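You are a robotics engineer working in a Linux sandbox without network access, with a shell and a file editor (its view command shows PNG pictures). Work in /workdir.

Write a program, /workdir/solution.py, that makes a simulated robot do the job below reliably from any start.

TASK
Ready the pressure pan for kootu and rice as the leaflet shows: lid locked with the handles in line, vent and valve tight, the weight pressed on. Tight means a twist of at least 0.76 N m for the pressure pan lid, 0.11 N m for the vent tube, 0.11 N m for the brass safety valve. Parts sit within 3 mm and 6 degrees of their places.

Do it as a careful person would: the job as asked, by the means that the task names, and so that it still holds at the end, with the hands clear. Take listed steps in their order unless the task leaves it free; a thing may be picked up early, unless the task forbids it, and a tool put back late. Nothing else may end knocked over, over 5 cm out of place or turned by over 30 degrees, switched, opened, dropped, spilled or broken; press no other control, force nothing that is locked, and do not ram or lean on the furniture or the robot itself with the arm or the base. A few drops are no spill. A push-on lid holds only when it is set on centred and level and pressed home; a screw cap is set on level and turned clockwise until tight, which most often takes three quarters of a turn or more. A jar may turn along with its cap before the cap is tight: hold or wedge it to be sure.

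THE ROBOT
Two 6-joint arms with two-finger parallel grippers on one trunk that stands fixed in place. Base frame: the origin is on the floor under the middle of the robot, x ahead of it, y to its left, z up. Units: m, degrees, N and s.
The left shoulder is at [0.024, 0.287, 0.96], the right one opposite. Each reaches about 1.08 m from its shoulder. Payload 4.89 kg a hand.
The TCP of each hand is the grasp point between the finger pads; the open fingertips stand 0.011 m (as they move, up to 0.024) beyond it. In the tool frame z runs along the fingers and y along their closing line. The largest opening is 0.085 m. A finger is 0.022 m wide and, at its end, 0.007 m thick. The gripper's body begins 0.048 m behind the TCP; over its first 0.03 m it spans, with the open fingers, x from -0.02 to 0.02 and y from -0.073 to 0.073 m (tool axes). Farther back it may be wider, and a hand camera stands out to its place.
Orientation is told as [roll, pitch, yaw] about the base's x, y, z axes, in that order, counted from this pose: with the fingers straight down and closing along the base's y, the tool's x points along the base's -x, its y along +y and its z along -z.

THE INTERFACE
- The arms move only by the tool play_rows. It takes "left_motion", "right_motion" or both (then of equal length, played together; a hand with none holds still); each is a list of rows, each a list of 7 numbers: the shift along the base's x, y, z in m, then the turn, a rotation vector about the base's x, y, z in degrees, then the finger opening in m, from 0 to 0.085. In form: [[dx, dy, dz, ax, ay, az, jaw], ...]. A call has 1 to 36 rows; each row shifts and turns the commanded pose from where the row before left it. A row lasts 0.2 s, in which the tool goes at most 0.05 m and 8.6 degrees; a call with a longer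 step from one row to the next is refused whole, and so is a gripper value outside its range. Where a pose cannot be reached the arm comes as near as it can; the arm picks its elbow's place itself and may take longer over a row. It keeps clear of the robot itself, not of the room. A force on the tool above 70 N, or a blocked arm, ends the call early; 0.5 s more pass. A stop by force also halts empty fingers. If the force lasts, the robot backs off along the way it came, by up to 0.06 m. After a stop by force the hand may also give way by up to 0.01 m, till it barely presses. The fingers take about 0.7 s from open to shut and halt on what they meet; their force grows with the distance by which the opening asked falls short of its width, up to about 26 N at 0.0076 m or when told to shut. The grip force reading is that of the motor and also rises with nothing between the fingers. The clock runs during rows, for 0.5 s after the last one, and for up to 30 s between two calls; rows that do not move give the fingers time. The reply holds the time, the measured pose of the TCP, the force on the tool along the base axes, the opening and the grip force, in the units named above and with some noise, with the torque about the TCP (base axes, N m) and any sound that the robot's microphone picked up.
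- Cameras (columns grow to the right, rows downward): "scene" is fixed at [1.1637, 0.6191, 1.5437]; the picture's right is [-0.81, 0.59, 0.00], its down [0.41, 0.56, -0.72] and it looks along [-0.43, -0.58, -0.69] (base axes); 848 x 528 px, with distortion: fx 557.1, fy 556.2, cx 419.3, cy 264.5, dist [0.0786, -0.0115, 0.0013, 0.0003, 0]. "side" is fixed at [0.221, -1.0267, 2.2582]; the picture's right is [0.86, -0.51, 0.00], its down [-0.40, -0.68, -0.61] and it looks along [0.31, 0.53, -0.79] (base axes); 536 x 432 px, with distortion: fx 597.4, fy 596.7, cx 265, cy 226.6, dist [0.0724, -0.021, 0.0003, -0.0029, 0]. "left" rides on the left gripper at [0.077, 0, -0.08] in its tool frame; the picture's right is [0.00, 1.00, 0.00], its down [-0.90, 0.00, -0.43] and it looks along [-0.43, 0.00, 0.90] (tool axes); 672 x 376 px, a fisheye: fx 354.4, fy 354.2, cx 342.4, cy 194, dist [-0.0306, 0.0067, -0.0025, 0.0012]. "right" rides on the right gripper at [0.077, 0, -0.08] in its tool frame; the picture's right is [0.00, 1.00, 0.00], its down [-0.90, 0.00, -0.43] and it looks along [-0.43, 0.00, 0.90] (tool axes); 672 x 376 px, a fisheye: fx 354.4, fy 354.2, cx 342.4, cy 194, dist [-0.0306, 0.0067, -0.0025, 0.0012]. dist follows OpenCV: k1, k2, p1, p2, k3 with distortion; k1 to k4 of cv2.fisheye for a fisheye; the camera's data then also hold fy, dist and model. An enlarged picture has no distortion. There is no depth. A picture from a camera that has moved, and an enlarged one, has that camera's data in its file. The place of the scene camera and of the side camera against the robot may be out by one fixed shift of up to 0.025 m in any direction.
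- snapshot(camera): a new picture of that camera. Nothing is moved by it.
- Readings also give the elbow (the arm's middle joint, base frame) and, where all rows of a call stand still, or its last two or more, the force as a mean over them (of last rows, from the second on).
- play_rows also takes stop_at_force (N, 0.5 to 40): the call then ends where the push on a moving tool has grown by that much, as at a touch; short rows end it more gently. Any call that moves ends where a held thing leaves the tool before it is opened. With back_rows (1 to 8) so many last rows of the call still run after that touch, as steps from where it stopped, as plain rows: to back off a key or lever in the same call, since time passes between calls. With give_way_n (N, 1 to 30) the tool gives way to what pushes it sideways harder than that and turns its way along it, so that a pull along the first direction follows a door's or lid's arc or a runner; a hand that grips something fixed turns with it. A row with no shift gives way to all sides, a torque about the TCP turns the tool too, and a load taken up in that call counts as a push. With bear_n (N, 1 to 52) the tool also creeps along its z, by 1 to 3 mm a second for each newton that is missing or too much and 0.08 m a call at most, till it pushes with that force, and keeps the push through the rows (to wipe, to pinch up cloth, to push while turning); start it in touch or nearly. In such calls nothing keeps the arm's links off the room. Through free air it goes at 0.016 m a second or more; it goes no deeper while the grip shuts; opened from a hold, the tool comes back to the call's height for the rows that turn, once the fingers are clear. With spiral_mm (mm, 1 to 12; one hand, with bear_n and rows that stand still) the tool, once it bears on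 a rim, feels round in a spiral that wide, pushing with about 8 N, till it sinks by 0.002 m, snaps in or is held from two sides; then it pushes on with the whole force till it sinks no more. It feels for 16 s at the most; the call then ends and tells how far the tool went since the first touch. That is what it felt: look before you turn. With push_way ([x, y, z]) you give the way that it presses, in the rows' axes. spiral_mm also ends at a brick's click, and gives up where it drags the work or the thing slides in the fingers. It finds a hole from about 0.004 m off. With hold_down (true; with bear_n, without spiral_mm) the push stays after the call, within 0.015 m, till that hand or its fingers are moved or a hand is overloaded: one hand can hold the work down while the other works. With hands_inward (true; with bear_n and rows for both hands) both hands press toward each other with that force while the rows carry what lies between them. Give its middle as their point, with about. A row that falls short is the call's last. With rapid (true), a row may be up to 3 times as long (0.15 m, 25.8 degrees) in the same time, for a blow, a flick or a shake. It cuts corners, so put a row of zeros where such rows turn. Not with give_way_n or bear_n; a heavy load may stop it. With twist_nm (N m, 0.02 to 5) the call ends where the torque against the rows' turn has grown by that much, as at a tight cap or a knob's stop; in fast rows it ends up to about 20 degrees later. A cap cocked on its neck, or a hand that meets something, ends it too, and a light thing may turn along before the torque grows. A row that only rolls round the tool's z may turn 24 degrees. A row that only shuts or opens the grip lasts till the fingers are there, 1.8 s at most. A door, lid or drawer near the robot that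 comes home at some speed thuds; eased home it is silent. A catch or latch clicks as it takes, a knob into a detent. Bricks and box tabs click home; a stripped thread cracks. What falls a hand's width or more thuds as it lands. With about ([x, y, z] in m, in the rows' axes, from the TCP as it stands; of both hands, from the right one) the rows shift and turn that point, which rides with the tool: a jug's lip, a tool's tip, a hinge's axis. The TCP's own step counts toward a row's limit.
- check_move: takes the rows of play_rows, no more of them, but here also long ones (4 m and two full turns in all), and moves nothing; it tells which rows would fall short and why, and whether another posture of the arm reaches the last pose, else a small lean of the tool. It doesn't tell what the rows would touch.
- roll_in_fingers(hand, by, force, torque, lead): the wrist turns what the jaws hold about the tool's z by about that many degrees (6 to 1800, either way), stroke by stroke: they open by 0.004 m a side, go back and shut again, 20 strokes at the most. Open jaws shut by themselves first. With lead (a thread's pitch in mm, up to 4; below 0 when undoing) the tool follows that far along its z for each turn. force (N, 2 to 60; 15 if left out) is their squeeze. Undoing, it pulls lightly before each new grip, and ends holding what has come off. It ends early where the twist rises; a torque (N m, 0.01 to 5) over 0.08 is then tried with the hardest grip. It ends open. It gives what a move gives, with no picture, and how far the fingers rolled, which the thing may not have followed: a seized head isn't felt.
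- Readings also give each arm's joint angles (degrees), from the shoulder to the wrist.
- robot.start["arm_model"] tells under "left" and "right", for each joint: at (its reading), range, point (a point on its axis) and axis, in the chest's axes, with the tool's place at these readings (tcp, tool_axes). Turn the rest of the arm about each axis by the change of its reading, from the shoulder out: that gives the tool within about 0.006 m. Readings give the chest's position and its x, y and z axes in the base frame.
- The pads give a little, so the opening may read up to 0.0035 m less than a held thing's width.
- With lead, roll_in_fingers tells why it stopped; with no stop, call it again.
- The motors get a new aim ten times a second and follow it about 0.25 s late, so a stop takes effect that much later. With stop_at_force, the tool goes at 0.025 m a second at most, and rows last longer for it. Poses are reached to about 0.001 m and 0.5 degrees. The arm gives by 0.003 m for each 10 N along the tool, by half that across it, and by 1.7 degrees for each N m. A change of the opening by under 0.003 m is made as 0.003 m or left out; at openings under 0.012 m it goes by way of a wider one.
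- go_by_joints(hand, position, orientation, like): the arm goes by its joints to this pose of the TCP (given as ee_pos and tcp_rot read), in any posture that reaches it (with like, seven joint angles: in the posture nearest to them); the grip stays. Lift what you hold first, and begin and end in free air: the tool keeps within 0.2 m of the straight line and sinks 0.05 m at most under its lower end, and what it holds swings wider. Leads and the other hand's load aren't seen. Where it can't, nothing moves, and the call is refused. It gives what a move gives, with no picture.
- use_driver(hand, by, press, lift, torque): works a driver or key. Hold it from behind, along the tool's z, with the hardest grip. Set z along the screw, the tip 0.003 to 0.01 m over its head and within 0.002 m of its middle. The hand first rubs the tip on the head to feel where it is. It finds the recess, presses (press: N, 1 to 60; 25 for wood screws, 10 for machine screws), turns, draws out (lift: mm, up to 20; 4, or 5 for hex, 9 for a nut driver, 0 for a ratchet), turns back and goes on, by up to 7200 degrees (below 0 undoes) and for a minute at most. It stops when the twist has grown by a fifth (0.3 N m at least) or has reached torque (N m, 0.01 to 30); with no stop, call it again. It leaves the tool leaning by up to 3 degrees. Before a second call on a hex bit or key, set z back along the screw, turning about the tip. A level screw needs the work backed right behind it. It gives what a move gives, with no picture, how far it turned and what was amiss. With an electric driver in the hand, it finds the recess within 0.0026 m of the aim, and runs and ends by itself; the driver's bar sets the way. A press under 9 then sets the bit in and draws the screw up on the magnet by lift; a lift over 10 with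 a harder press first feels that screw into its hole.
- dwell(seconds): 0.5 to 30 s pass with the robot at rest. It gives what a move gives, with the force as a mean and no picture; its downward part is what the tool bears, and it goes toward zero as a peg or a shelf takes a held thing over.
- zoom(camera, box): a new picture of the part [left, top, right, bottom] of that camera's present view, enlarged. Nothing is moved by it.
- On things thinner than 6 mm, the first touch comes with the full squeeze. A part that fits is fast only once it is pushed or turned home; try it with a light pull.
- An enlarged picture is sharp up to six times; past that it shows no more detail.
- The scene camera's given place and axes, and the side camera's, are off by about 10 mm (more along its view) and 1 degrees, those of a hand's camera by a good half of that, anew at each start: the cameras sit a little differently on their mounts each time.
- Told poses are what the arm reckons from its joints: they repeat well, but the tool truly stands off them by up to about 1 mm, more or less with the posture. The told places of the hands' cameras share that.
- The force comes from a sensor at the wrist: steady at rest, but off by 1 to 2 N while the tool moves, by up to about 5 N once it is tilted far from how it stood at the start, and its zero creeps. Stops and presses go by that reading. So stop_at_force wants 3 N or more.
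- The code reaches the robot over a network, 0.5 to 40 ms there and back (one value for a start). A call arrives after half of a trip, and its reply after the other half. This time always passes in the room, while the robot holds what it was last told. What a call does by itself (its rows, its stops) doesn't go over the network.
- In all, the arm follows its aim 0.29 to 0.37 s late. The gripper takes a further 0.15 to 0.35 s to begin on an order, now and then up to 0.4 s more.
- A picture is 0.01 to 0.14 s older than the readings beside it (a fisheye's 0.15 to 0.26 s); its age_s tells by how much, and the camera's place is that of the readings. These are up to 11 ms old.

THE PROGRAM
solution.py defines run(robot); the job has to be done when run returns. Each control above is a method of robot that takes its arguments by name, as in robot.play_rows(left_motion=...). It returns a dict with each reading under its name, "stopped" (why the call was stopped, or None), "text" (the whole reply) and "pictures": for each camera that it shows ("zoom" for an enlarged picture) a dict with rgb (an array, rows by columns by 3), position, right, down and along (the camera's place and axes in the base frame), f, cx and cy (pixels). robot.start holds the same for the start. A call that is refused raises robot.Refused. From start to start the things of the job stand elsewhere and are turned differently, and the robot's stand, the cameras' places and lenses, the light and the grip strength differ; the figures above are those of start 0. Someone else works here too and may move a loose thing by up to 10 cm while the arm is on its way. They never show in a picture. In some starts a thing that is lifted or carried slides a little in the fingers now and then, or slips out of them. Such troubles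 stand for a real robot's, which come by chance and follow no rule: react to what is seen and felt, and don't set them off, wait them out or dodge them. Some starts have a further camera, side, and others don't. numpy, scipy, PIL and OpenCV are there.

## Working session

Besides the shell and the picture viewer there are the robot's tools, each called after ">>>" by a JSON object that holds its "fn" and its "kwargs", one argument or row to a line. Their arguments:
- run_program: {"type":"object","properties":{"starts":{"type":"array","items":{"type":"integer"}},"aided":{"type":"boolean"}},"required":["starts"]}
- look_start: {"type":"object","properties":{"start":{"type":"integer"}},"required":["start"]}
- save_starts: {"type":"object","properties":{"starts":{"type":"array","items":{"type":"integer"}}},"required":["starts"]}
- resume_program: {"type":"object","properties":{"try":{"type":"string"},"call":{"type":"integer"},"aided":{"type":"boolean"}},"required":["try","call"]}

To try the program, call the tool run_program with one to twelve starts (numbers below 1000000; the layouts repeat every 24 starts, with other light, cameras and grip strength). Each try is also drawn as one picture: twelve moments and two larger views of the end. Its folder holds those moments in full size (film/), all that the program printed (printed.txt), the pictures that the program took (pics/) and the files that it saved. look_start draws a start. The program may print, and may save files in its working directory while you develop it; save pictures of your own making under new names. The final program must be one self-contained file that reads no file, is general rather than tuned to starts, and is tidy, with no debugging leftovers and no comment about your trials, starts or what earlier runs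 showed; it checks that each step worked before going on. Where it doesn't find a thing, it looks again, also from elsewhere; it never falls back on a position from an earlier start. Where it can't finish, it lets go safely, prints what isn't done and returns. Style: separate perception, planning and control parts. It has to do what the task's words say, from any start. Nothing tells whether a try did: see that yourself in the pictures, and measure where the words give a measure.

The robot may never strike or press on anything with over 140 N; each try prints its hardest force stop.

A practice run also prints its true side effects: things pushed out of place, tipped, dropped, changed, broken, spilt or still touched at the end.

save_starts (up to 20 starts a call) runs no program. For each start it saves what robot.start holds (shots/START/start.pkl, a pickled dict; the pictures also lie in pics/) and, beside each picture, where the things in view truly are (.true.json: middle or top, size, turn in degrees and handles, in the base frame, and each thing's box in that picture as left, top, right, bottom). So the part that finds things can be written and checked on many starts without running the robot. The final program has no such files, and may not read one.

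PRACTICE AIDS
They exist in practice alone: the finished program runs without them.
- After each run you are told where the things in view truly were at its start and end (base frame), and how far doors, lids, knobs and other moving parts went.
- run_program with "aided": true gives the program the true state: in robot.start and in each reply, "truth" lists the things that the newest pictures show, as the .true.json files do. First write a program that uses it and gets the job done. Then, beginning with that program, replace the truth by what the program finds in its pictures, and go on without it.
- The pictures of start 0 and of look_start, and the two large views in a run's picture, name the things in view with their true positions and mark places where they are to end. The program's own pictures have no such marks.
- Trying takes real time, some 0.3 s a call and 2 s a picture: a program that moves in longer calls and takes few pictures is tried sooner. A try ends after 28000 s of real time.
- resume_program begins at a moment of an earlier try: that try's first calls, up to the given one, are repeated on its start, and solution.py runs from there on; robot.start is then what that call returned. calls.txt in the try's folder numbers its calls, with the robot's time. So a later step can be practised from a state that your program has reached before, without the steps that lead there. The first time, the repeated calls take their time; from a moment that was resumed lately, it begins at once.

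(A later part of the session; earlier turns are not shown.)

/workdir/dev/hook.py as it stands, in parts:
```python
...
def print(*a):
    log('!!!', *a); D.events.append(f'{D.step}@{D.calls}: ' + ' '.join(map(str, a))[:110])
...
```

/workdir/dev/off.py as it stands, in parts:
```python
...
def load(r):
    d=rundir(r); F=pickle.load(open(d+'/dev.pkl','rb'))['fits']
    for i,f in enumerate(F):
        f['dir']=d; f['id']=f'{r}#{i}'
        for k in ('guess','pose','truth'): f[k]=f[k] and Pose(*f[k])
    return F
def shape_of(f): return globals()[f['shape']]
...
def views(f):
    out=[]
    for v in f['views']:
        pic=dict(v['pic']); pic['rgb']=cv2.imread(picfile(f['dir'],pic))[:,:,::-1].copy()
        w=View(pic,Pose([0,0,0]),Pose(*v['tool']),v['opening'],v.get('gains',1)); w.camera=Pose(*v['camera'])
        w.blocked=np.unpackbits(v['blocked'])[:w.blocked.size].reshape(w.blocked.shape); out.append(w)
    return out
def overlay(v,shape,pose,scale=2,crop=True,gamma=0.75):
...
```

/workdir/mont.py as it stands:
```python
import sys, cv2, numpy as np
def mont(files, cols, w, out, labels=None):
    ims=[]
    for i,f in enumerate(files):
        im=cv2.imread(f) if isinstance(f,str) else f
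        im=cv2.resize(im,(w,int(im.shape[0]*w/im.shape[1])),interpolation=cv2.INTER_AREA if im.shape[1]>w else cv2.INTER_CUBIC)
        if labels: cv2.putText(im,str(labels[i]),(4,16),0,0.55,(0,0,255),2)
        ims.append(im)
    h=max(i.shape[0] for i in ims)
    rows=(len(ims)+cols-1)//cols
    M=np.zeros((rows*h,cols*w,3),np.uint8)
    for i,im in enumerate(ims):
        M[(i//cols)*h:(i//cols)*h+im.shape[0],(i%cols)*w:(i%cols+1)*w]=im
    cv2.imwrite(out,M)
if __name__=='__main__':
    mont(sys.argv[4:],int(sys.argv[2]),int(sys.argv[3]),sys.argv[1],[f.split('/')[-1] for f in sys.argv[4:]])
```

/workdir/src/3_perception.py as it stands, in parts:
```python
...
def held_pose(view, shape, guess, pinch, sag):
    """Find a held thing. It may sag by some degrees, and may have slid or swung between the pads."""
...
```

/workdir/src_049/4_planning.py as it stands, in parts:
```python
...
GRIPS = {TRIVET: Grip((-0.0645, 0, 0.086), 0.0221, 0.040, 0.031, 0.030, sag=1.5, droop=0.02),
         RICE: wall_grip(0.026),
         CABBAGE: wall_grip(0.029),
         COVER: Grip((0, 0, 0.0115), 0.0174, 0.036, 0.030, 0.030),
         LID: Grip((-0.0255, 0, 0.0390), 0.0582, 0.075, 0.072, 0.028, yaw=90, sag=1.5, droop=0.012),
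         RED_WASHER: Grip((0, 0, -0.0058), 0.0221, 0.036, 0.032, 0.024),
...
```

```bash
cd /workdir && sed -n 381,720p src/6_task.py; cat dev/hook.py
```

```text
    def stands_proud(self, shape):
        return self.stack[shape].p[2] - STACK[shape]

    def miss_in_pan(self, shape):
        """How far a thing sits from its seat, as a share of what is allowed."""
        pose, proud = self.stack[shape], self.stands_proud(shape)
        rides = proud > (0.00045 if shape in NESTING else 0.0013)
        misses = [proud / TOLERANCE, 1.2 * self.known[shape].tilt / ANGLE_TOLERANCE, 0.9 * rides]
        if shape not in NESTING:
            misses.append(apart(pose, self.support_of(shape)) / TOLERANCE)
        if shape is not CABBAGE:        # which is centred along with its cover
            misses.append(norm(pose.p[:2]) / TOLERANCE)
        if shape is TRIVET:
            misses.append(abs(wrap(pose.yaw, 180)) / ANGLE_TOLERANCE)
        if shape is RICE:
            misses.append(0.9 * norm(self.stack[TRIVET].p[:2]) / TOLERANCE)
        return max(misses)

    def put_in_pan(self, shape):
        there = False
        if shape in self.taken:
            elsewhere = shape in self.known and apart(self.known[shape], self.known[PAN]) > 0.14
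            self.draw_pan()
            there = not elsewhere and self.is_in_pan(shape)
        if not there:
            self.carry_into_pan(shape)
            there = self.is_in_pan(shape)
        for allowed in (0.7, 0.75, 0.8, 0.85, 1.0):
            if not there:
                raise Trouble(f"the {shape.name} is not seen in the pan")
            if self.miss_in_pan(shape) < allowed:
                return
            self.correct_in_pan(shape)
            there = self.is_in_pan(shape)
        raise Trouble(f"the {shape.name} does not sit in its place")

    def carry_into_pan(self, shape):
        """An inner pan goes in far side first: the hand is too wide to follow it straight down."""
        hand, seat = self.right, self.seat_in_pan(shape)
        self.pick(hand, shape)
        self.move(hand, seat.at_height(TABLE_Z + PAN.height + 0.018) @ hand.load.inverse())
        view = hand.look()
        self.see_load(hand, view)
        self.see_pan(view)
        if shape is RICE:
            tool = dipped(seat, 13.0, 0.023) @ hand.load.inverse()
            hand.go(tool.raised(PAN.height))
            if hand.lower_to(tool.raised(0.009), 5):
                raise Trouble("the rice pan caught on its way down")
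            hand.lower_to(tool, 3, 0.0015)
        elif shape is CABBAGE:
            sag = Pose(UP, FINGERS_DOWN @ hand.load.R).tilt
            self.set_down(hand, dipped(seat, max(2.0, sag), 0.008), 0.007, 5.5)
        elif shape is TRIVET:           # let go of, it settles a little away from the gripped strip
            self.set_down(hand, seat @ Pose([-0.0009, 0, 0]), 0.007)
        else:
            self.set_down(hand, seat, 0.007)
        self.leave_in_pan(seat)

    def leave_in_pan(self, seat):
        """Let go and back out. The snug cover is first pressed home, then centred with what it is on."""
        hand = self.right
        if hand.holds is COVER:
            hand.lower_to(hand.pose.p[2] - 0.018, 14, 0.001)
            hand.feel((self.known[PAN].p - seat.p) * [1, 1, 0], 9, 0.001)
        self.leave(hand, seat)
        out = hand.pose.at_height(TABLE_Z + 0.15)
        hand.go(hand.pose @ Pose(-UP * 0.02), out, stride=0.015)
        hand.go(within_reach(hand.side, hand_pose(out.p + UP * 0.01, upright(out).yaw)))

    def correct_in_pan(self, shape):
        """Shift a thing to its seat; one that rides on a rim is taken out and put in afresh."""
        hand, lying, seat = self.right, self.known[shape], self.seat_in_pan(shape)
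        if shape is RICE:
            return self.nudge_rice()
        self.grasp_in_pan(shape)
        if shape is TRIVET:
            tool = seat @ hand.load.inverse()
            hand.go(hand.pose.raised(0.0035), tool.at_height(hand.pose.p[2] + 0.0035))
            hand.lower_to(tool, 3, 0.0015)
            self.leave_in_pan(seat)
        elif shape is COVER and lying.tilt < 3 and self.stands_proud(shape) < 0.0015:
            self.leave_in_pan(lying)
        else:
            hand.go(hand.pose.raised(PAN.height + 0.004 - STACK[shape]), stride=0.006)
            self.put_back(hand)
            self.put_in_pan(BORNE_BY[shape])
            self.carry_into_pan(shape)

    def grasp_in_pan(self, shape):
        hand, grip, pose = self.right, GRIPS[shape], self.known[shape]
        if not shape.period:
            pose = pose @ level_pose([0, 0, 0], self.seat_in_pan(shape).yaw - pose.yaw)
        pose = as_gripped(grip, pose)
        pose = pose.shifted(room_in_pan(self.known[PAN], pose @ grip.tool))
        if shape is CABBAGE:
            pose = leaning_in(pose)
        self.move(hand, (pose @ grip.tool).at_height(TABLE_Z + 0.16), grip.release)
        self.grasp(hand, shape, pose, grip)

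    def nudge_rice(self):
        """Push the rice pan to its seat with the shut fingers, from inside its wall.

        If the trivet is off the middle, the rice pan is first pushed beyond its play, to drag it there.
        """
        hand, rice, goal = self.right, self.known[RICE], self.seat_in_pan(RICE).p
        trivet = self.stack[TRIVET].p * [1, 1, 0]
        if norm(trivet) > 0.0021:
            goal = self.known[PAN] @ (-unit(trivet) * RICE_PLAY)
        miss = (goal - levelled(RICE, rice).p) * [1, 1, 0]
        tool, way = nudging_pose(rice, unit(miss))
        over_pan = hand_pose(rice.at_height(TABLE_Z + 0.16).p, upright(tool).yaw)
        self.move(hand, over_pan, 0.0)
        hand.go(tool.raised(0.025), stride=0.015)
        if not hand.lower_to(tool):
            hand.feel(unit(miss) * way + miss, 9, 0.001)
            hand.go(tool, stride=0.005)
        hand.go(tool.raised(0.025), over_pan, stride=0.015)

    # ---- the lid ---------------------------------------------------------------------

    def put_lid(self):
        hand = self.left
        if LID not in self.placed:
            _, pan = self.find_pan(hand)
            self.pick(hand, LID)
            seat = pan @ level_pose(UP * LID_FOOT, LID_START)
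            self.move(hand, seat.raised(0.022) @ hand.load.inverse())
            self.see_load(hand, hand.look())
            self.set_down(hand, seat)
            self.placed.add(LID)
            self.known[LID] = seat
            hand.swivel(seat.p, -10, bear_n=10)
            self.leave(hand, hand.pose @ hand.load)
            hand.rise(0.03)
        self.see_lid()

    def see_lid(self, yaw=0.0):
        hand, guess = self.left, self.known[LID]
        view = self.view_of(hand, LID, guess, yaw)
        pose = turned_by_edges(view, LID, locate(view, LID, guess, 0.006, 4, UPRIGHT).pose, 30)
        fit = locate(view, LID, pose, 0.003, 1.5, UPRIGHT)
        if not fit.good or fit.pose.p[2] > TABLE_Z + LID_FOOT + 0.005:
            raise Trouble("the lid is not seen down on the pan")
        self.known[LID] = levelled(LID, fit.pose).at_height(TABLE_Z + LID_FOOT)
        return self.known[LID]

    def between_handles(self, lid):
        return wrap(lid.yaw - self.known[PAN].yaw)

    def lock_lid(self):
        """Turn the lid home; if it comes tight off the line, undo it and begin from farther back."""
        self.see_lid()
        start = None
        for allowed in (3.5, 4.5, ANGLE_TOLERANCE):
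            twist = self.turn_lid(start)
            between = self.between_handles(self.see_lid(WORK_YAW))
            if abs(between) < allowed:
                return print(f"The lid is locked with {twist:.2f} N m, {between:.1f} degrees off the line.")
            start = LID_RESTART if start is None else np.clip(start - between, LID_START, 2 * LID_START)
        raise Trouble("the handles are not in line")

    def turn_lid(self, start):
        """Turn the lid by its handle, first back to an angle if one is given; gives the twist reached."""
        hand, grip, lid = self.left, LID_HANDLE_GRIP, self.known[LID]
        tool = lid @ grip.tool
        self.move(hand, tool.raised(grip.hover), grip.opening)
        if hand.lower_to(tool):
            raise Trouble("the fingers met something on the way to the lid's handle")
        hand.rest(3)
        free_force, twists = hand.force, [0.0]
        hand.shut(LID, lid, grip.width)
        if start is not None:
            hand.swivel(lid.p, start - self.between_handles(lid))
        while np.mean(twists[-2:]) < LID_TWIST:
            between = self.between_handles(hand.pose @ hand.load)
            step = 0.6 if abs(between) < 4 or twists[-1] > 0.65 else 1.8
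            if twists[-1] >= LID_TWIST:
                hand.rest(3)
            elif between < -21 or len(twists) > 120 or hand.swivel(lid.p, -step):
                raise Trouble("the lid does not come tight")
            twists.append(hand.twist_about(lid.p, free_force))
            self.known[LID] = hand.pose @ hand.load
        hand.open(grip.release)
        hand.rise(grip.hover)
        return np.mean(twists[-2:])

    # ---- the fittings on the lid -----------------------------------------------------

    def measure(self, shape, guess):
        """The pose of a fitting on the lid, from two views with the empty left hand."""
        hand = self.left
        above = self.view_of(hand, shape, guess, WORK_YAW)
        first = locate(above, shape, guess, 0.005, 30, UPRIGHT).pose.at_height(guess.p[2])
        middle = first @ shape.pivot
        self.move_near(hand, viewing_pose(middle, 0.165, WORK_YAW, ahead=33))
        aslant = self.look_at_grip(hand, shape, first)
        fit = max((refine([above, aslant], shape, first.raised(z), UPRIGHT, 0.001 / aslant.pixel_size(middle))
                   for z in (0.0, 0.003, 0.006)), key=lambda fit: fit.edges)
        if not fit.good:
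            self.placed.discard(shape)
            raise Trouble(f"the {shape.name} is not seen on the lid")
        self.known[shape] = level_pose(fit.pose.p, WORK_YAW)
        return self.known[shape]

    def slip_over(self, shape, top, depth):
        """Lower a small part over the top of a stud or tube, by that depth at most."""
        hand = self.left
        self.pick(hand, shape)
        for spiral in (2, 3, 4):
            self.move(hand, top.raised(0.018) @ hand.load.inverse())
            self.see_load(hand, self.look_at_grip(hand, shape, hand.pose @ hand.load))
            tool = top @ hand.load.inverse()
            hand.go(tool.raised(0.003), stride=0.01)
            hand.settle(tool)
            hand.lower_to(tool.p[2] - depth, 3, max(0.001, depth / 15))
            enough = 0.0035
            if tool.p[2] - hand.pose.p[2] < enough:
                if "sank" in str(hand.rest(5, bear_n=5, spiral_mm=spiral)):
                    enough = 0.002
            if tool.p[2] - hand.pose.p[2] >= enough:
                return self.leave(hand, hand.pose @ hand.load)
            hand.rise(0.012)
        raise Trouble(f"the {shape.name} does not go on")

    def put_washer(self, washer, stud):
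        hand = self.left
        if washer not in self.placed:
            seat = self.measure(stud, self.known[LID] @ Pose(SEATS[stud]))
            self.slip_over(washer, seat.raised(stud.height), 0.005)
            hand.rise(0.03)
        seat = self.known[stud]
        fit = locate(self.view_of(hand, washer, seat, WORK_YAW), washer, seat, 0.004, 0, LOOSE)
        if not fit.good or apart(fit.pose, seat) > 0.002:
            self.placed.discard(washer)
            raise Trouble(f"the {washer.name} does not lie around its stud")

    def screw_on(self, nut, stud):
        hand, grip, seat = self.left, GRIPS[nut], self.known[stud]
        if nut in self.placed:
            self.move(hand, (self.known[nut] @ grip.tool).raised(grip.hover), grip.release, but=nut)
            if hand.lower_to(self.known[nut] @ grip.tool):
                raise Trouble(f"the fingers met something on the way to the {nut.name}")
            hand.call("roll_in_fingers", hand=hand.side, by=-240, force=30, lead=-THREAD_LEAD)
        else:
            self.slip_over(nut, seat.raised(stud.height), 0.008)
            hand.settle(seat)
        for twist in NUT_TWISTS:
            reply = hand.call("roll_in_fingers", hand=hand.side, by=1800, force=30, torque=twist,
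                              lead=THREAD_LEAD)
            if reply["stopped"]:
                break
        hand.rise(nut.height + 0.01)
        gap = self.measure(nut, seat.raised(0.002)).p[2] - seat.p[2] - 0.002
        if "torque" not in str(reply["stopped"]) or gap > TOLERANCE:
            raise Trouble(f"the {nut.name} does not come tight")
        print(f"The {nut.name} is down on its washer and holds {twist} N m.")

    def put_weight(self):
        hand, vent = self.left, self.known[VENT]
        seat = vent.raised(WEIGHT_FOOT)
        if WEIGHT not in self.placed:
            hand.heard = ""
            self.slip_over(WEIGHT, vent.raised(VENT.height), 0.028)
        tool = hand_pose(seat.p + UP * (WEIGHT.height + fingertip(0)), WORK_YAW)
        self.move(hand, tool.raised(0.02))
        hand.open(0.0)
        hand.touch_down(0.023)
        for push in (10, 20, 30, 40, 51):
            if "snap" not in hand.heard:
                hand.rest(7, bear_n=push)
        home = "snap" in hand.heard or hand.pose.p[2] < tool.p[2] + 0.0007
        hand.rise(0.03)
        if not home:
            raise Trouble("the weight does not snap on")

    # ---- when a step fails -----------------------------------------------------------

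    def recover(self, hand):
        """Empty a hand and get it clear after a mishap, so that the step can be tried afresh."""
        if hand.holds in GRIPS and hand.holds not in self.placed:
            try:
                hand.rise(0.03)
                return self.put_back(hand)
            except Trouble as trouble:
                print(f"Trouble: {trouble}.")
                if hand.holds:
                    hand.lower_to(TABLE_Z)
        if hand.jaw == 0:
            hand.open(min(0.085, max(hand.width + 0.009, 0.0125)))
        with suppress(Trouble):
            hand.rise(0.04)

    def note_slip(self, shape, pose):
        """A lost thing is looked for first right below where it left the fingers."""
        self.known[shape] = levelled(shape, pose).at_height(shape.rest_z)
        if shape is LID and apart(pose, self.known[PAN]) < 0.03:
            self.known[LID] = self.known[LID].at_height(TABLE_Z + LID_FOOT)
            self.placed.add(LID)

    def attempt(self, hand, step, tries=6):
        """Try a step till it works; a slip, which tells nothing about the step, counts for less."""
        while True:
            try:
                return step()
            except Trouble as trouble:
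                print(f"Trouble: {trouble}.")
                if isinstance(trouble, Slip):
                    self.note_slip(trouble.shape, trouble.pose)
                self.recover(hand)
                tries -= 0.5 if isinstance(trouble, Slip) else 1
                if tries <= 0:
                    raise

    def stand_down(self):
        """Let go of everything safely and take the hands away; tells whether the pan is back in its place."""
        actions = [lambda hand=hand: self.recover(hand) for hand in (self.left, self.right)
                   if hand.holds in GRIPS]
        for action in (*actions, self.return_pan):
            try:
                action()
            except (Trouble, self.robot.Refused) as trouble:
                print(f"Trouble: {trouble}.")
        return self.home is None or apart(self.known[PAN], self.home) < 0.02


def run(robot):
    job = Job(robot)
    steps = job.steps()
    for done, (_, hand, step) in enumerate(steps):
        try:
            job.attempt(hand, step)
        except (Trouble, robot.Refused) as trouble:
            undone = steps[done:-1] if job.stand_down() else steps[done:]
            print(f"Stopped, since {trouble}. Not done: {'; '.join(s[0] for s in undone) or 'the hands parked'}.")
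            return
    print("The pressure pan is ready.")


# ---------------------------------------------------------------- DEV HOOK
import pickle, time, sys, base64, traceback
np.set_printoptions(precision=1, suppress=True, linewidth=220)
NAMES = {'pressure pan': PAN, 'lifting trivet': TRIVET, 'rice pan': RICE, 'cabbage pan': CABBAGE, 'flat pan cover': COVER,
         'pressure pan lid': LID, 'red washer': RED_WASHER, 'black washer': BLACK_WASHER, 'vent tube': VENT,
         'brass safety valve': VALVE, 'small whistle weight': WEIGHT}
SHAPES = {k: v for k, v in list(globals().items()) if isinstance(v, Shape)}
KEY = {v: k for k, v in SHAPES.items()}
class D:
    calls = 0; pics = 0; truth = {}; fits = []; depth = 0; states = {}; lines = []; clock = 0; events = []
def log(*a):
    D.lines.append(f'[{D.calls} {D.clock:.0f}s] ' + ' '.join(str(x) for x in a))
def true_pose(shape):
    t = D.truth.get(shape)
    if not t: return None
    z = t['foot_top_z'][0] if t.get('tilt', 0) < 1 else t['centre'][2] - shape.height / 2
    return level_pose(vec(*t['centre'][:2], z) - turn_z(t['yaw']) @ vec({PAN: .0666, LID: .0645}.get(shape, 0), 0, 0), t['yaw'])
class Spy:
    def __init__(s, robot):
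        s.robot = robot; s.start = robot.start; s.Refused = robot.Refused; s.note(robot.start)
    def note(s, r):
        D.clock = r.get('clock', D.clock); out = []
        for t in r.get('truth') or []:
            sh = NAMES.get(t['name'])
            if sh:
                o = D.truth.get(sh); D.truth[sh] = t
                if o and (o['centre'] != t['centre'] or o['yaw'] != t['yaw'] or o.get('tilt') != t.get('tilt')):
                    out.append(f"{KEY[sh]}{true_pose(sh).p * 1000} y{t['yaw']:.0f} t{t.get('tilt')}")
        return ' '.join(out)
    def __getattr__(s, name):
        def f(**k):
            r = getattr(s.robot, name)(**k); D.calls += 1; moved = s.note(r)
            if name in ('zoom', 'snapshot'):
                D.pics += 1
                for key, p in r['pictures'].items(): p['file'] = '%03d_%s' % (D.pics, key)
                if moved: log('   ', moved)
                return r
            h = k.get('hand') or ('left' if 'left_motion' in k else 'right')
            if h + '_ee_pos' not in r: return r
            ex = {a[:40]: str(v)[:150] for a, v in r.items() if not a.startswith(('stopped in', 'left_', 'right_', 'chest', 'text', 'clock', 'truth', 'pictures', 'arm_model', 'left joints', 'right joints')) and v is not None}
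            if 'as was asked' in ex.get('stopped', ''): ex['stopped'] = 'touch'
            fr = sys._getframe(); st = []
            while fr:
                st.append(fr.f_code.co_name); fr = fr.f_back
            st = [x for x in st if x not in ('f', 'call', 'play', 'rest', 'feel')][:2]
            opts = {a: v for a, v in k.items() if 'motion' not in a and a not in ('about', 'hand')}
            log(h[0].upper(), '<'.join(st), opts or '', np.array(r[h + '_ee_pos']) * 1000, np.array(r[h + '_tcp_rot']), 'w%.1f' % (r[h + '_grip_width'] * 1000),
                'F', np.array(r.get(h + '_mean force', r[h + '_force'])), 'T', r[h + '_wrist_torque'], ex or '', '=>' if moved else '', moved)
            return r
        return f
def spy_fit(fn, kind):
    def g(views, shape, guess, *a, **k):
        D.depth += 1; t0 = time.time()
        try: fit = fn(views, shape, guess, *a, **k)
        finally: D.depth -= 1
        if D.depth == 0:
            vs = views if isinstance(views, list) else [views]
            for f in (fit[:2] if isinstance(fit, list) else [fit]):
                t = true_pose(shape)
                g0 = guess if isinstance(guess, Pose) else f.pose
                D.fits.append(dict(kind=kind, shape=KEY[shape], guess=(g0.p, g0.R), args=[x for x in a if not isinstance(x, Pose)], pose=(f.pose.p, f.pose.R), truth=t and (t.p, t.R), e=f.edges, c=f.colours,
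                                   who=sys._getframe(1).f_code.co_name,
                                   views=[dict(pic={q: w for q, w in v.picture.items() if q != 'rgb'}, camera=(v.camera.p, v.camera.R), tool=(v.tool.p, v.tool.R), opening=v.opening, gains=v.gains,
                                               blocked=np.packbits(v.blocked)) for v in vs]))
                log(f'   #{len(D.fits) - 1} {kind} {KEY[shape]}', vs[-1].picture.get('file'), f.pose.p * 1000, 'y%.1f t%.1f e%.2f c%.2f' % (f.pose.yaw, f.pose.tilt, f.edges, f.colours),
                    'dg', (f.pose.p - g0.p) * 1000, ('err %s %.1f' % ((f.pose.p - t.p) * 1000, wrap(f.pose.yaw - t.yaw, shape.period or 1e-9))) if t else '', '%.1fs' % (time.time() - t0))
        return fit
    return g
for _n in SPIED:
    globals()[_n] = spy_fit(globals()[_n], _n)
_lp = leaning_pose
def leaning_pose(v, s, p):
    D.depth += 1; r = _lp(v, s, p); D.depth -= 1; log('   LEAN', KEY[s], r.p * 1000, swing(r.R[:, 2])); return r
_cal = calibrate
def calibrate(*a):
    r = _cal(*a); log('   CAL', r[0].p * 1000, np.round(turn_vector(r[0].R), 2).tolist(), r[1].p * 1000, 'misfit %.2f' % (r[2] * 1000)); return r
def freeze(x):
    if isinstance(x, Shape): return ('S', KEY[x])
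    if isinstance(x, Pose): return ('P', x.p, x.R)
    if isinstance(x, Counter): return ('C', [(freeze(k), v) for k, v in x.items()])
    if isinstance(x, dict): return ('D', [(freeze(k), freeze(v)) for k, v in x.items()])
    if isinstance(x, set): return ('T', [freeze(v) for v in x])
    return ('V', x)
def thaw(x):
    return {'S': lambda: SHAPES[x[1]], 'P': lambda: Pose(x[1], x[2]), 'D': lambda: {thaw(k): thaw(v) for k, v in x[1]},
            'C': lambda: Counter({thaw(k): v for k, v in x[1]}), 'T': lambda: {thaw(v) for v in x[1]}, 'V': lambda: x[1]}[x[0]]()
_attempt, _steps, _run, _print = Job.attempt, Job.steps, run, print
def print(*a):
    log('!!!', *a); D.events.append(f'{D.step}@{D.calls}: ' + ' '.join(map(str, a))[:110])
class Enough(Exception): pass
def attempt(self, *a, **k):
    D.step += 1
    D.states[D.step] = (D.calls, [{k: freeze(v) for k, v in vars(o).items() if k not in ('robot', 'left', 'right', 'lens', 'mount')} for o in (self, self.left, self.right)])
    if D.step >= STOP: raise Enough()
    log('==== STEP', D.step, _steps(self)[D.step][0]); return _attempt(self, *a, **({'tries': TRIES} if TRIES else {}))
def steps(self):
    D.step = -1
    if RESUME:
        for o, st in zip((self, self.left, self.right), pickle.loads(base64.b64decode(RESUME[1]))):
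            vars(o).update({k: thaw(v) for k, v in st.items()})
        D.step = RESUME[0] - 1
        self.left.read(self.robot.start); self.right.read(self.robot.start)
        return _steps(self)[RESUME[0]:]
    return _steps(self)
Job.attempt, Job.steps = attempt, steps
def run(robot):
    t0 = time.time()
    if RESUME: D.calls = RESUME[2]
    try: _run(Spy(robot))
    except Enough: pass
    except Exception: log(traceback.format_exc()); D.events.append(traceback.format_exc()[-700:])
    open('log.txt', 'w').write('\n'.join(D.lines) + '\n'); pickle.dump(dict(fits=D.fits, states=D.states), open('dev.pkl', 'wb'))
    _print('\n'.join(D.events[-8:]), f'| calls {D.calls} pics {D.pics} {time.time() - t0:.0f}s')
```

```bash
cd /workdir && cat dev/held.py; cat dev/off.py; cat dev/ed.py; cat lg.sh; ls runs/050_start504/pics | wc -l; ls tmp/keep
```

```text
import sys; sys.path.insert(0,'/workdir/dev')
from off import *
for r in sys.argv[1:]:
    for f in load(r):
        if f['kind']!='held_pose': continue
        s=shape_of(f); v=views(f)[0]; t=time.time()
        g=held_pose(v,s,f['guess'],v.tool@GRIPS[s].pinch,GRIPS[s].sag); mid=vec(0,0,s.height/2)
        print(f['id'],f['shape'],'e %.2f>%.2f t%.1f'%(f['e'],g.edges,g.pose.tilt),'dg',np.round((g.pose.p-f['guess'].p)@v.tool.R*1e3,1),'err',f['truth'] and np.round((g.pose@mid-f['truth']@mid)*1e3,1),'%.1fs'%(time.time()-t))
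"""offline tools: from off import *; F=load(run); views(F[i]); overlay(...)"""
import pickle,glob,sys,time
sys.path.insert(0,'/workdir')
from mont import mont
exec(''.join(open(f).read() for f in sorted(glob.glob('/workdir/src/[1234]_*.py'))))
np.set_printoptions(precision=2,suppress=True,linewidth=200)
def rundir(r):
    a,_,b=str(r).partition('.'); return sorted(glob.glob(f'/workdir/runs/{int(a):03d}_start{b or "*"}'))[0]
def load(r):
    d=rundir(r); F=pickle.load(open(d+'/dev.pkl','rb'))['fits']
    for i,f in enumerate(F):
        f['dir']=d; f['id']=f'{r}#{i}'
        for k in ('guess','pose','truth'): f[k]=f[k] and Pose(*f[k])
    return F
def shape_of(f): return globals()[f['shape']]
import json
_J={}
def picfile(d,pic):
    key=lambda c: np.r_[np.array(c['position'])*1000,np.array(c['right'])*100,c['f'],c['cx'],c['cy']]
    if d not in _J:
        fs=sorted(x for x in glob.glob(d+'/pics/*.json') if 'true' not in x); _J[d]=(fs,np.array([key(json.load(open(x))) for x in fs]))
    fs,K=_J[d]; e=norm(K-key(pic)); ok=[x[:-4]+'png' for x,q in zip(fs,e) if q<e.min()+1e-6]
    return ([x for x in ok if pic.get('file','?') in x] or ok)[-1]
def views(f):
    out=[]
    for v in f['views']:
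        pic=dict(v['pic']); pic['rgb']=cv2.imread(picfile(f['dir'],pic))[:,:,::-1].copy()
        w=View(pic,Pose([0,0,0]),Pose(*v['tool']),v['opening'],v.get('gains',1)); w.camera=Pose(*v['camera'])
        w.blocked=np.unpackbits(v['blocked'])[:w.blocked.size].reshape(w.blocked.shape); out.append(w)
    return out
def overlay(v,shape,pose,scale=2,crop=True,gamma=0.75):
    im=cv2.resize(v.picture['rgb'][:,:,::-1],None,fx=scale,fy=scale,interpolation=cv2.INTER_CUBIC)
    im=(255*(im/255.)**gamma).astype(np.uint8)
    P,T,_=v.outline(shape,pose)
    if not len(P): return im
    slack=0.9+0.00012/v.pixel_size(pose.p); _,o,s=v.edge_offsets(P,T,slack); uv=(v.project(P)+.5)*scale-.5
    for q,ok in zip(uv,(abs(o)<slack)&(s>0.9)): cv2.circle(im,tuple(int(round(x*4)) for x in q),6,(0,255,0) if ok else (0,0,255),-1,cv2.LINE_AA,2)
    if crop:
        c=(uv.max(0)+uv.min(0))/2; h=(uv.max(0)-uv.min(0)).max()/2*1.15+10
        im=im[max(0,int(c[1]-h)):int(c[1]+h),max(0,int(c[0]-h)):int(c[0]+h)]
    return im
if __name__=='__main__':
    cols,w=int(sys.argv[1]),int(sys.argv[2]); ims=[];L=[]
    for a in sys.argv[3:]:
        r,ids=a.split(':'); F=load(r)
        for i in ids.split(','):
            f=F[int(i)]
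            for v in views(f)[-2:]: ims.append(overlay(v,shape_of(f),f['pose'])); L.append(f"{f['id']} {f['shape']} {f['e']:.2f}")
    mont(ims,cols,w,'/workdir/tmp/a.png',L)
def sub(p,a,b,new):
    s=open(p).read(); i=s.index(a); j=s.index(b,i+1) if b else len(s); open(p,'w').write(s[:i]+new+s[j:])
def rep(p,a,b):
    s=open(p).read(); assert a in s,a; open(p,'w').write(s.replace(a,b))
G,S,P,PL,C,T=['/workdir/src/'+x+'.py' for x in ('1_geometry','2_shapes','3_perception','4_planning','5_control','6_task')]
H='/workdir/dev/hook.py'
#!/bin/bash
# lg.sh RUN [fromstep] [tostep]  : compact log
a=${1%%.*}; b=${1#*.}; [ "$a" = "$1" ] && b="*"; d=$(ls -d runs/$(printf %03d $a)_start$b | head -1)
awk -v a=${2:-0} -v b=${3:-${2:-99}} '/==== STEP/{s=$5} s>=a && s<=b' $d/log.txt | { [ -z "$ALL" ] && grep -v -e candidates -e 'go<move' || cat; } | sed -E 's/ +/ /g; s/\[ /[/g; s/ \]/]/g; s/\. / /g; s/\.\]/]/g; s/stop_at_force/sf/; s/'"'"'//g' | { [ -z "$TQ" ] && sed -E 's/ T \[[^]]*\]//' || cat; }
338
046_start426
047_start426
049_start430
050_start504
050_start506
050_start512
valve_down
```

```bash
cd /workdir && time (for r in 50.504 50.505 50.507 50.508 50.509 50.510; do (python3 dev/held.py $r > tmp/held_$r.txt 2>&1 &) ; done; sleep 45; cat tmp/held_50.*.txt); nproc
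```

```text
50.504#37 TRIVET e 0.55>0.55 t4.0 dg [ 7.3 -0.8  2.9] err None 3.7s
50.504#46 RICE e 0.71>0.71 t0.6 dg [-0.9 -1.   0.3] err None 0.3s
50.504#65 CABBAGE e 0.82>0.82 t1.1 dg [ 0.3 -1.4  2.6] err None 0.3s
50.504#83 COVER e 0.92>0.94 t0.2 dg [ 0.1 -0.2  0.4] err None 0.2s
50.504#118 LID e 0.55>0.57 t0.7 dg [-0.9  0.2  0.9] err None 2.6s
50.504#132 RED_WASHER e 0.97>0.97 t0.3 dg [-0.1  0.4 -0. ] err None 0.5s
50.504#137 VENT e 0.48>0.77 t0.4 dg [ 0.   0.3 -3. ] err None 1.1s
50.505#30 TRIVET e 0.69>0.69 t0.2 dg [ 1.3 -0.6  0.2] err None 3.1s
50.505#39 RICE e 0.75>0.75 t1.2 dg [-0.1 -1.   2.1] err None 0.2s
50.505#54 CABBAGE e 0.74>0.74 t1.4 dg [-0.7 -1.   2.3] err None 0.3s
50.505#72 COVER e 0.89>0.89 t0.2 dg [ 0.4 -0.4 -0.1] err None 0.3s
50.505#111 LID e 0.55>0.54 t0.6 dg [1.2 0.2 0.1] err None 2.6s
50.505#125 RED_WASHER e 0.93>0.93 t0.3 dg [ 0.  -0.5  0. ] err None 0.5s
50.505#130 VENT e 0.64>0.67 t0.3 dg [ 0.6 -0.5  0. ] err None 1.1s
50.505#142 BLACK_WASHER e 0.98>0.98 t0.2 dg [ 0.   0.3 -0.1] err None 0.4s
50.505#147 VALVE e 0.74>0.74 t0.4 dg [ 0.1  0.1 -0. ] err None 0.4s
50.505#155 WEIGHT e 0.63>0.63 t0.1 dg [-0.7  0.1 -0. ] err None 0.8s
50.507#32 TRIVET e 0.67>0.68 t0.1 dg [ 0.6 -0.3  0.1] err None 3.6s
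50.507#41 RICE e 0.75>0.75 t1.3 dg [-1.4 -0.7  0.8] err None 0.4s
50.507#56 CABBAGE e 0.89>0.88 t0.8 dg [-0.4 -0.8  1.9] err None 0.3s
50.507#66 COVER e 0.93>0.93 t0.3 dg [0.3 0.1 0. ] err None 0.2s
50.507#101 LID e 0.62>0.60 t0.3 dg [ 0.4 -0.2 -1.4] err None 2.6s
50.507#115 RED_WASHER e 0.97>0.97 t0.3 dg [ 0.3 -0.2  0. ] err None 0.5s
50.507#120 VENT e 0.80>0.88 t0.2 dg [ 0.1 -0.1 -0. ] err None 0.4s
50.507#132 BLACK_WASHER e 0.97>0.97 t0.1 dg [ 0.1 -0.1  0. ] err None 0.4s
50.507#137 VALVE e 0.69>0.69 t0.1 dg [ 0.6 -0.2  0. ] err None 0.7s
50.507#145 WEIGHT e 0.68>0.68 t0.1 dg [ 0.5 -0.4  0. ] err None 0.7s
50.508#26 TRIVET e 0.70>0.70 t0.1 dg [ 1.1 -0.6  0.1] err None 0.6s
50.508#35 RICE e 0.67>0.71 t1.5 dg [-1.7 -0.8  1.7] err None 0.4s
50.508#50 CABBAGE e 0.70>0.70 t0.5 dg [-1.  -0.2  2.7] err None 5.1s
50.508#60 COVER e 0.88>0.89 t0.2 dg [0.2 0.1 0.2] err None 0.2s
50.508#100 LID e 0.53>0.53 t0.2 dg [ 0.2 -0.2 -1.1] err None 2.6s
50.508#114 RED_WASHER e 0.96>0.96 t0.5 dg [ 0.3  0.3 -0. ] err None 0.4s
50.508#119 VENT e 0.81>0.88 t0.2 dg [-0.   0.3 -0.1] err None 0.3s
50.508#131 BLACK_WASHER e 0.97>0.97 t0.3 dg [0.1 0.4 0. ] err None 0.3s
50.508#136 VALVE e 0.75>0.75 t0.2 dg [ 0.3  0.2 -0. ] err None 0.2s
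50.508#144 WEIGHT e 0.69>0.69 t0.1 dg [-0.1  0.3 -0. ] err None 0.3s
50.509#26 TRIVET e 0.55>0.61 t0.3 dg [ 0.5 -0.8 -0.4] err None 3.4s
50.509#35 RICE e 0.70>0.73 t1.6 dg [-1.2 -0.8  1.2] err None 0.3s
50.509#50 CABBAGE e 0.83>0.82 t0.2 dg [ 0.8 -0.8  1.8] err None 0.3s
50.509#60 COVER e 0.97>0.97 t0.4 dg [ 0.2 -0.  -0.2] err None 0.2s
50.509#95 LID e 0.60>0.60 t0.5 dg [ 0.4 -0.1 -0. ] err None 2.5s
50.509#109 RED_WASHER e 0.98>0.98 t0.1 dg [-0.   0.  -0.1] err None 0.5s
50.509#114 VENT e 0.78>0.86 t0.6 dg [ 0.2  0.4 -0.1] err None 0.5s
50.509#126 BLACK_WASHER e 0.98>0.98 t0.0 dg [ 0.3 -0.  -0. ] err None 0.5s
50.509#141 VALVE e 0.76>0.76 t0.2 dg [-0.2  0.3  0. ] err None 0.5s
50.509#149 WEIGHT e 0.66>0.66 t0.3 dg [ 0.1  0.3 -0. ] err None 0.9s
50.510#26 TRIVET e 0.59>0.59 t0.3 dg [ 1.1 -0.6  0.3] err None 3.2s
50.510#35 RICE e 0.78>0.79 t0.3 dg [-0.  -0.2  1.3] err None 0.4s
50.510#45 CABBAGE e 0.78>0.78 t0.2 dg [-0.4 -0.1  1.3] err None 0.4s
50.510#55 COVER e 0.94>0.93 t0.5 dg [ 0.3  0.4 -0.1] err None 0.3s
50.510#95 LID e 0.62>0.62 t0.4 dg [ 0.4 -0.3 -0.4] err None 2.7s
50.510#111 RED_WASHER e 0.96>0.96 t0.1 dg [0.6 0.1 0. ] err None 0.5s
50.510#116 VENT e 0.78>0.85 t0.1 dg [-0.1  0.5  0.1] err None 0.4s
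50.510#128 BLACK_WASHER e 0.98>0.98 t0.2 dg [ 0.1  0.3 -0.1] err None 0.4s
50.510#133 VALVE e 0.70>0.70 t0.1 dg [-0.2  0.3 -0. ] err None 0.5s
50.510#141 WEIGHT e 0.63>0.63 t0.0 dg [0.1 0.  0. ] err None 1.0s
2
real	0m45.024s
user	0m0.008s
sys	0m0.000s
```

```bash
cd /workdir && ./lg.sh 50.504 11 | head -40 | cut -c1-230
```

```text
[252 549s] ==== STEP 11 the vent tube tight
[254 553s] #134 resting_pose VENT 076_zoom [738.1 346.8 743.8] y-0.9 t0.1 e0.92 c0.86 dg [10.4 -0.4 -0.2] 0.6s
[256 556s] #135 refine VENT 077_zoom [738.1 346.8 743.7] y-0.9 t0.1 e0.91 c0.86 dg [0 0 -0.1] 0.1s
[256 556s] #136 locate VENT 077_zoom [738.3 346.9 743.4] y-1.0 t0.0 e0.89 c0.40 dg [0.2 0.1 -0.4] 0.1s
[257 559s] L lower_to<grasp {sf: 4.0} [737.9 346.7 769.3] [-0.3 0 -1] w33.5 F [0.5 -0.3 0.3] 
[258 561s] L shut<grasp [737.9 346.7 769.3] [-0.3 0 -1] w18.8 F [0.5 -0.3 0.4] 
[259 562s] L go<rise [737.7 346.6 794.4] [-0.3 0 -1] w18.8 F [0.4 0.2 -0.3] 
[261 568s] #137 held_pose VENT 078_zoom [757.5 -27 912.4] y54.8 t0.3 e0.48 c0.06 dg [1.1 1.8 0] 0.4s
[262 570s] L go<slip_over [755.3 -30.9 923.5] [-0.6 0.1 55.1] w18.8 F [0.6 0 0.4] 
[263 572s] L lower_to<slip_over {sf: 3} [755.2 -30.7 916.7] [-0.6 0.1 55.1] w18.8 F [0.9 -0.2 1] {stopped: touch} 
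[264 574s] L open<leave [755.2 -30.7 916.7] [-0.6 0.1 55.1] w28.4 F [0.3 0.1 0.6] 
[265 576s] L settle<screw_on [756.2 -29.8 916.5] [-0.6 0.1 55.1] w28.4 F [0.7 -0.2 0.8] 
[266 577s] L settle<screw_on [757.3 -29.9 916.6] [-0.6 0.1 55.1] w28.4 F [0.4 -0.1 0.7] 
[267 579s] L settle<screw_on [756.6 -28.9 916.9] [-0.6 0.1 55.1] w28.4 F [0.5 -0.4 -0.1] 
[268 582s] L screw_on<<lambda> {by: 1800, force: 30, torque: 0.18, lead: 1.25} [756.2 -29 918.5] [-0.6 0.1 55.1] w0.0 F [0.8 -0.2 0.7] {stopped: the grip shut on nothing, fingers rolled: 0.0, strokes: 0} 
[269 584s] L go<rise [756.2 -29.1 970.7] [-0.6 0.1 55.1] w28.1 F [0.5 0.1 -0.2] 
[271 586s] #138 locate VENT 079_zoom [755.9 -32 883.9] y25.7 t0.0 e0.36 c0.05 dg [-0.8 -2.8 -1.1] 0.5s
[273 589s] #139 refine VENT 080_zoom [755.9 -32 885.2] y29.4 t0.1 e0.21 c0.08 dg [0 -0 0.1] 0.1s
[273 589s] #140 refine VENT 080_zoom [755.8 -32 887.6] y29.1 t0.0 e0.19 c0.16 dg [-0 -0 -0.4] 0.0s
[273 589s] #141 refine VENT 080_zoom [755.9 -32.1 891.5] y26.4 t0.1 e0.17 c0.20 dg [0 -0.1 0.4] 0.0s
[273 589s] !!! Trouble: the vent tube is not seen on the lid.
[274 591s] L go<rise [748.3 -42.4 1003.9] [0 -0.1 55.1] w85.3 F [0.5 -0 -0.1] 
[288 618s] #166 resting_pose VENT 087_zoom [679.4 82.4 744] y14.3 t0.0 e0.11 c0.42 dg [-3.1 -7 0] 2.6s
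[294 632s] #175 resting_pose VENT 090_zoom [1017.3 105 740] y3.3 t0.0 e0.16 c0.37 dg [11.7 -3.2 -4] 2.5s
[296 638s] #176 resting_pose VENT 091_zoom [956.5 70.8 744] y-60.8 t0.0 e0.08 c0.28 dg [0.4 -1.8 0] 2.5s
[298 644s] #177 resting_pose VENT 092_zoom [905.5 469.9 744] y-44.2 t0.0 e0.10 c0.28 dg [-16.7 13.8 -0] 2.6s
[300 648s] #178 resting_pose VENT 093_zoom [839.1 473.9 740] y27.4 t0.0 e0.14 c0.23 dg [1.5 4.7 -4] 2.6s
[302 653s] #179 resting_pose VENT 094_zoom [862.5 473.1 740] y-26.7 t0.0 e0.07 c0.26 dg [-18.3 5.9 -4] 2.3s
[304 658s] #180 resting_pose VENT 095_zoom [1018.3 151.1 740] y-58.9 t0.0 e0.15 c0.37 dg [13.3 -4.8 -4] 2.4s
[306 662s] #181 resting_pose VENT 096_zoom [1013.5 118.3 744] y1.3 t0.0 e0.17 c0.45 dg [3.1 -10.6 0] 1.8s
[308 666s] #182 resting_pose VENT 097_zoom [1015.9 120.2 744] y9.7 t0.0 e0.10 c0.54 dg [10.6 13.5 -0] 1.8s
[308 666s] !!! Trouble: the vent tube was not found.
[309 670s] L go<rise [928.3 174.6 889.3] [-0.1 0.2 29.5] w85.3 F [0.5 0.1 -0.1] 
[323 697s] #207 resting_pose VENT 104_zoom [681 81.4 740] y-23.2 t0.0 e0.13 c0.32 dg [-2.7 -7.3 -4] 2.1s
[329 712s] #216 resting_pose VENT 107_zoom [703.7 476.5 744] y34.8 t0.0 e0.10 c0.18 dg [1.5 0.1 0] 2.1s
[331 717s] #217 resting_pose VENT 108_zoom [996.3 309.2 740] y1.7 t0.0 e0.06 c0.14 dg [-4.4 -15.1 -4] 2.1s
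[333 722s] #218 resting_pose VENT 109_zoom [1016.9 106.3 740] y-0.2 t0.0 e0.14 c0.36 dg [13.6 1.4 -4] 2.2s
[335 727s] #219 resting_pose VENT 110_zoom [796.8 474.3 744] y31.0 t0.0 e0.14 c0.19 dg [17.9 6.1 -0] 2.3s
[337 731s] #220 resting_pose VENT 111_zoom [901.6 473.3 740] y26.8 t0.0 e0.12 c0.25 dg [1.2 7.5 -4] 2.4s
[339 736s] #221 resting_pose VENT 112_zoom [1017.2 122.3 740] y0.0 t0.0 e0.13 c0.42 dg [9.1 -4.6 -4] 2.7s
```

```bash
cd /workdir && cat > tmp/h1.py <<'E'
import sys; sys.path.insert(0,'/workdir/dev')
from off import *
ims=[];L=[]
for r,i in (('50.504',137),('50.505',130),('50.507',120)):
    f=load(r)[i]; s=shape_of(f); v=views(f)[0]
    g=held_pose(v,s,f['guess'],v.tool@GRIPS[s].pinch,GRIPS[s].sag)
    ims.append(overlay(v,s,g.pose,crop=False)); L.append(f'{r} {g.edges:.2f}')
    print(r,g.pose.p*1e3,g.pose.tilt,g.edges,g.colours)
mont(ims,3,600,'/workdir/tmp/a.png',L)
E
python3 tmp/h1.py
```

```text
50.504 [756.11 -28.59 915.38] 0.37481719918654666 0.7728318337847779 0.043137314315051994
50.505 [757.69 -32.58 913.33] 0.2893796060886523 0.6688774673205172 0.07269928582784205
50.507 [797.94  24.98 910.76] 0.20948165801855279 0.8785046728971962 0.05559434491778217
```

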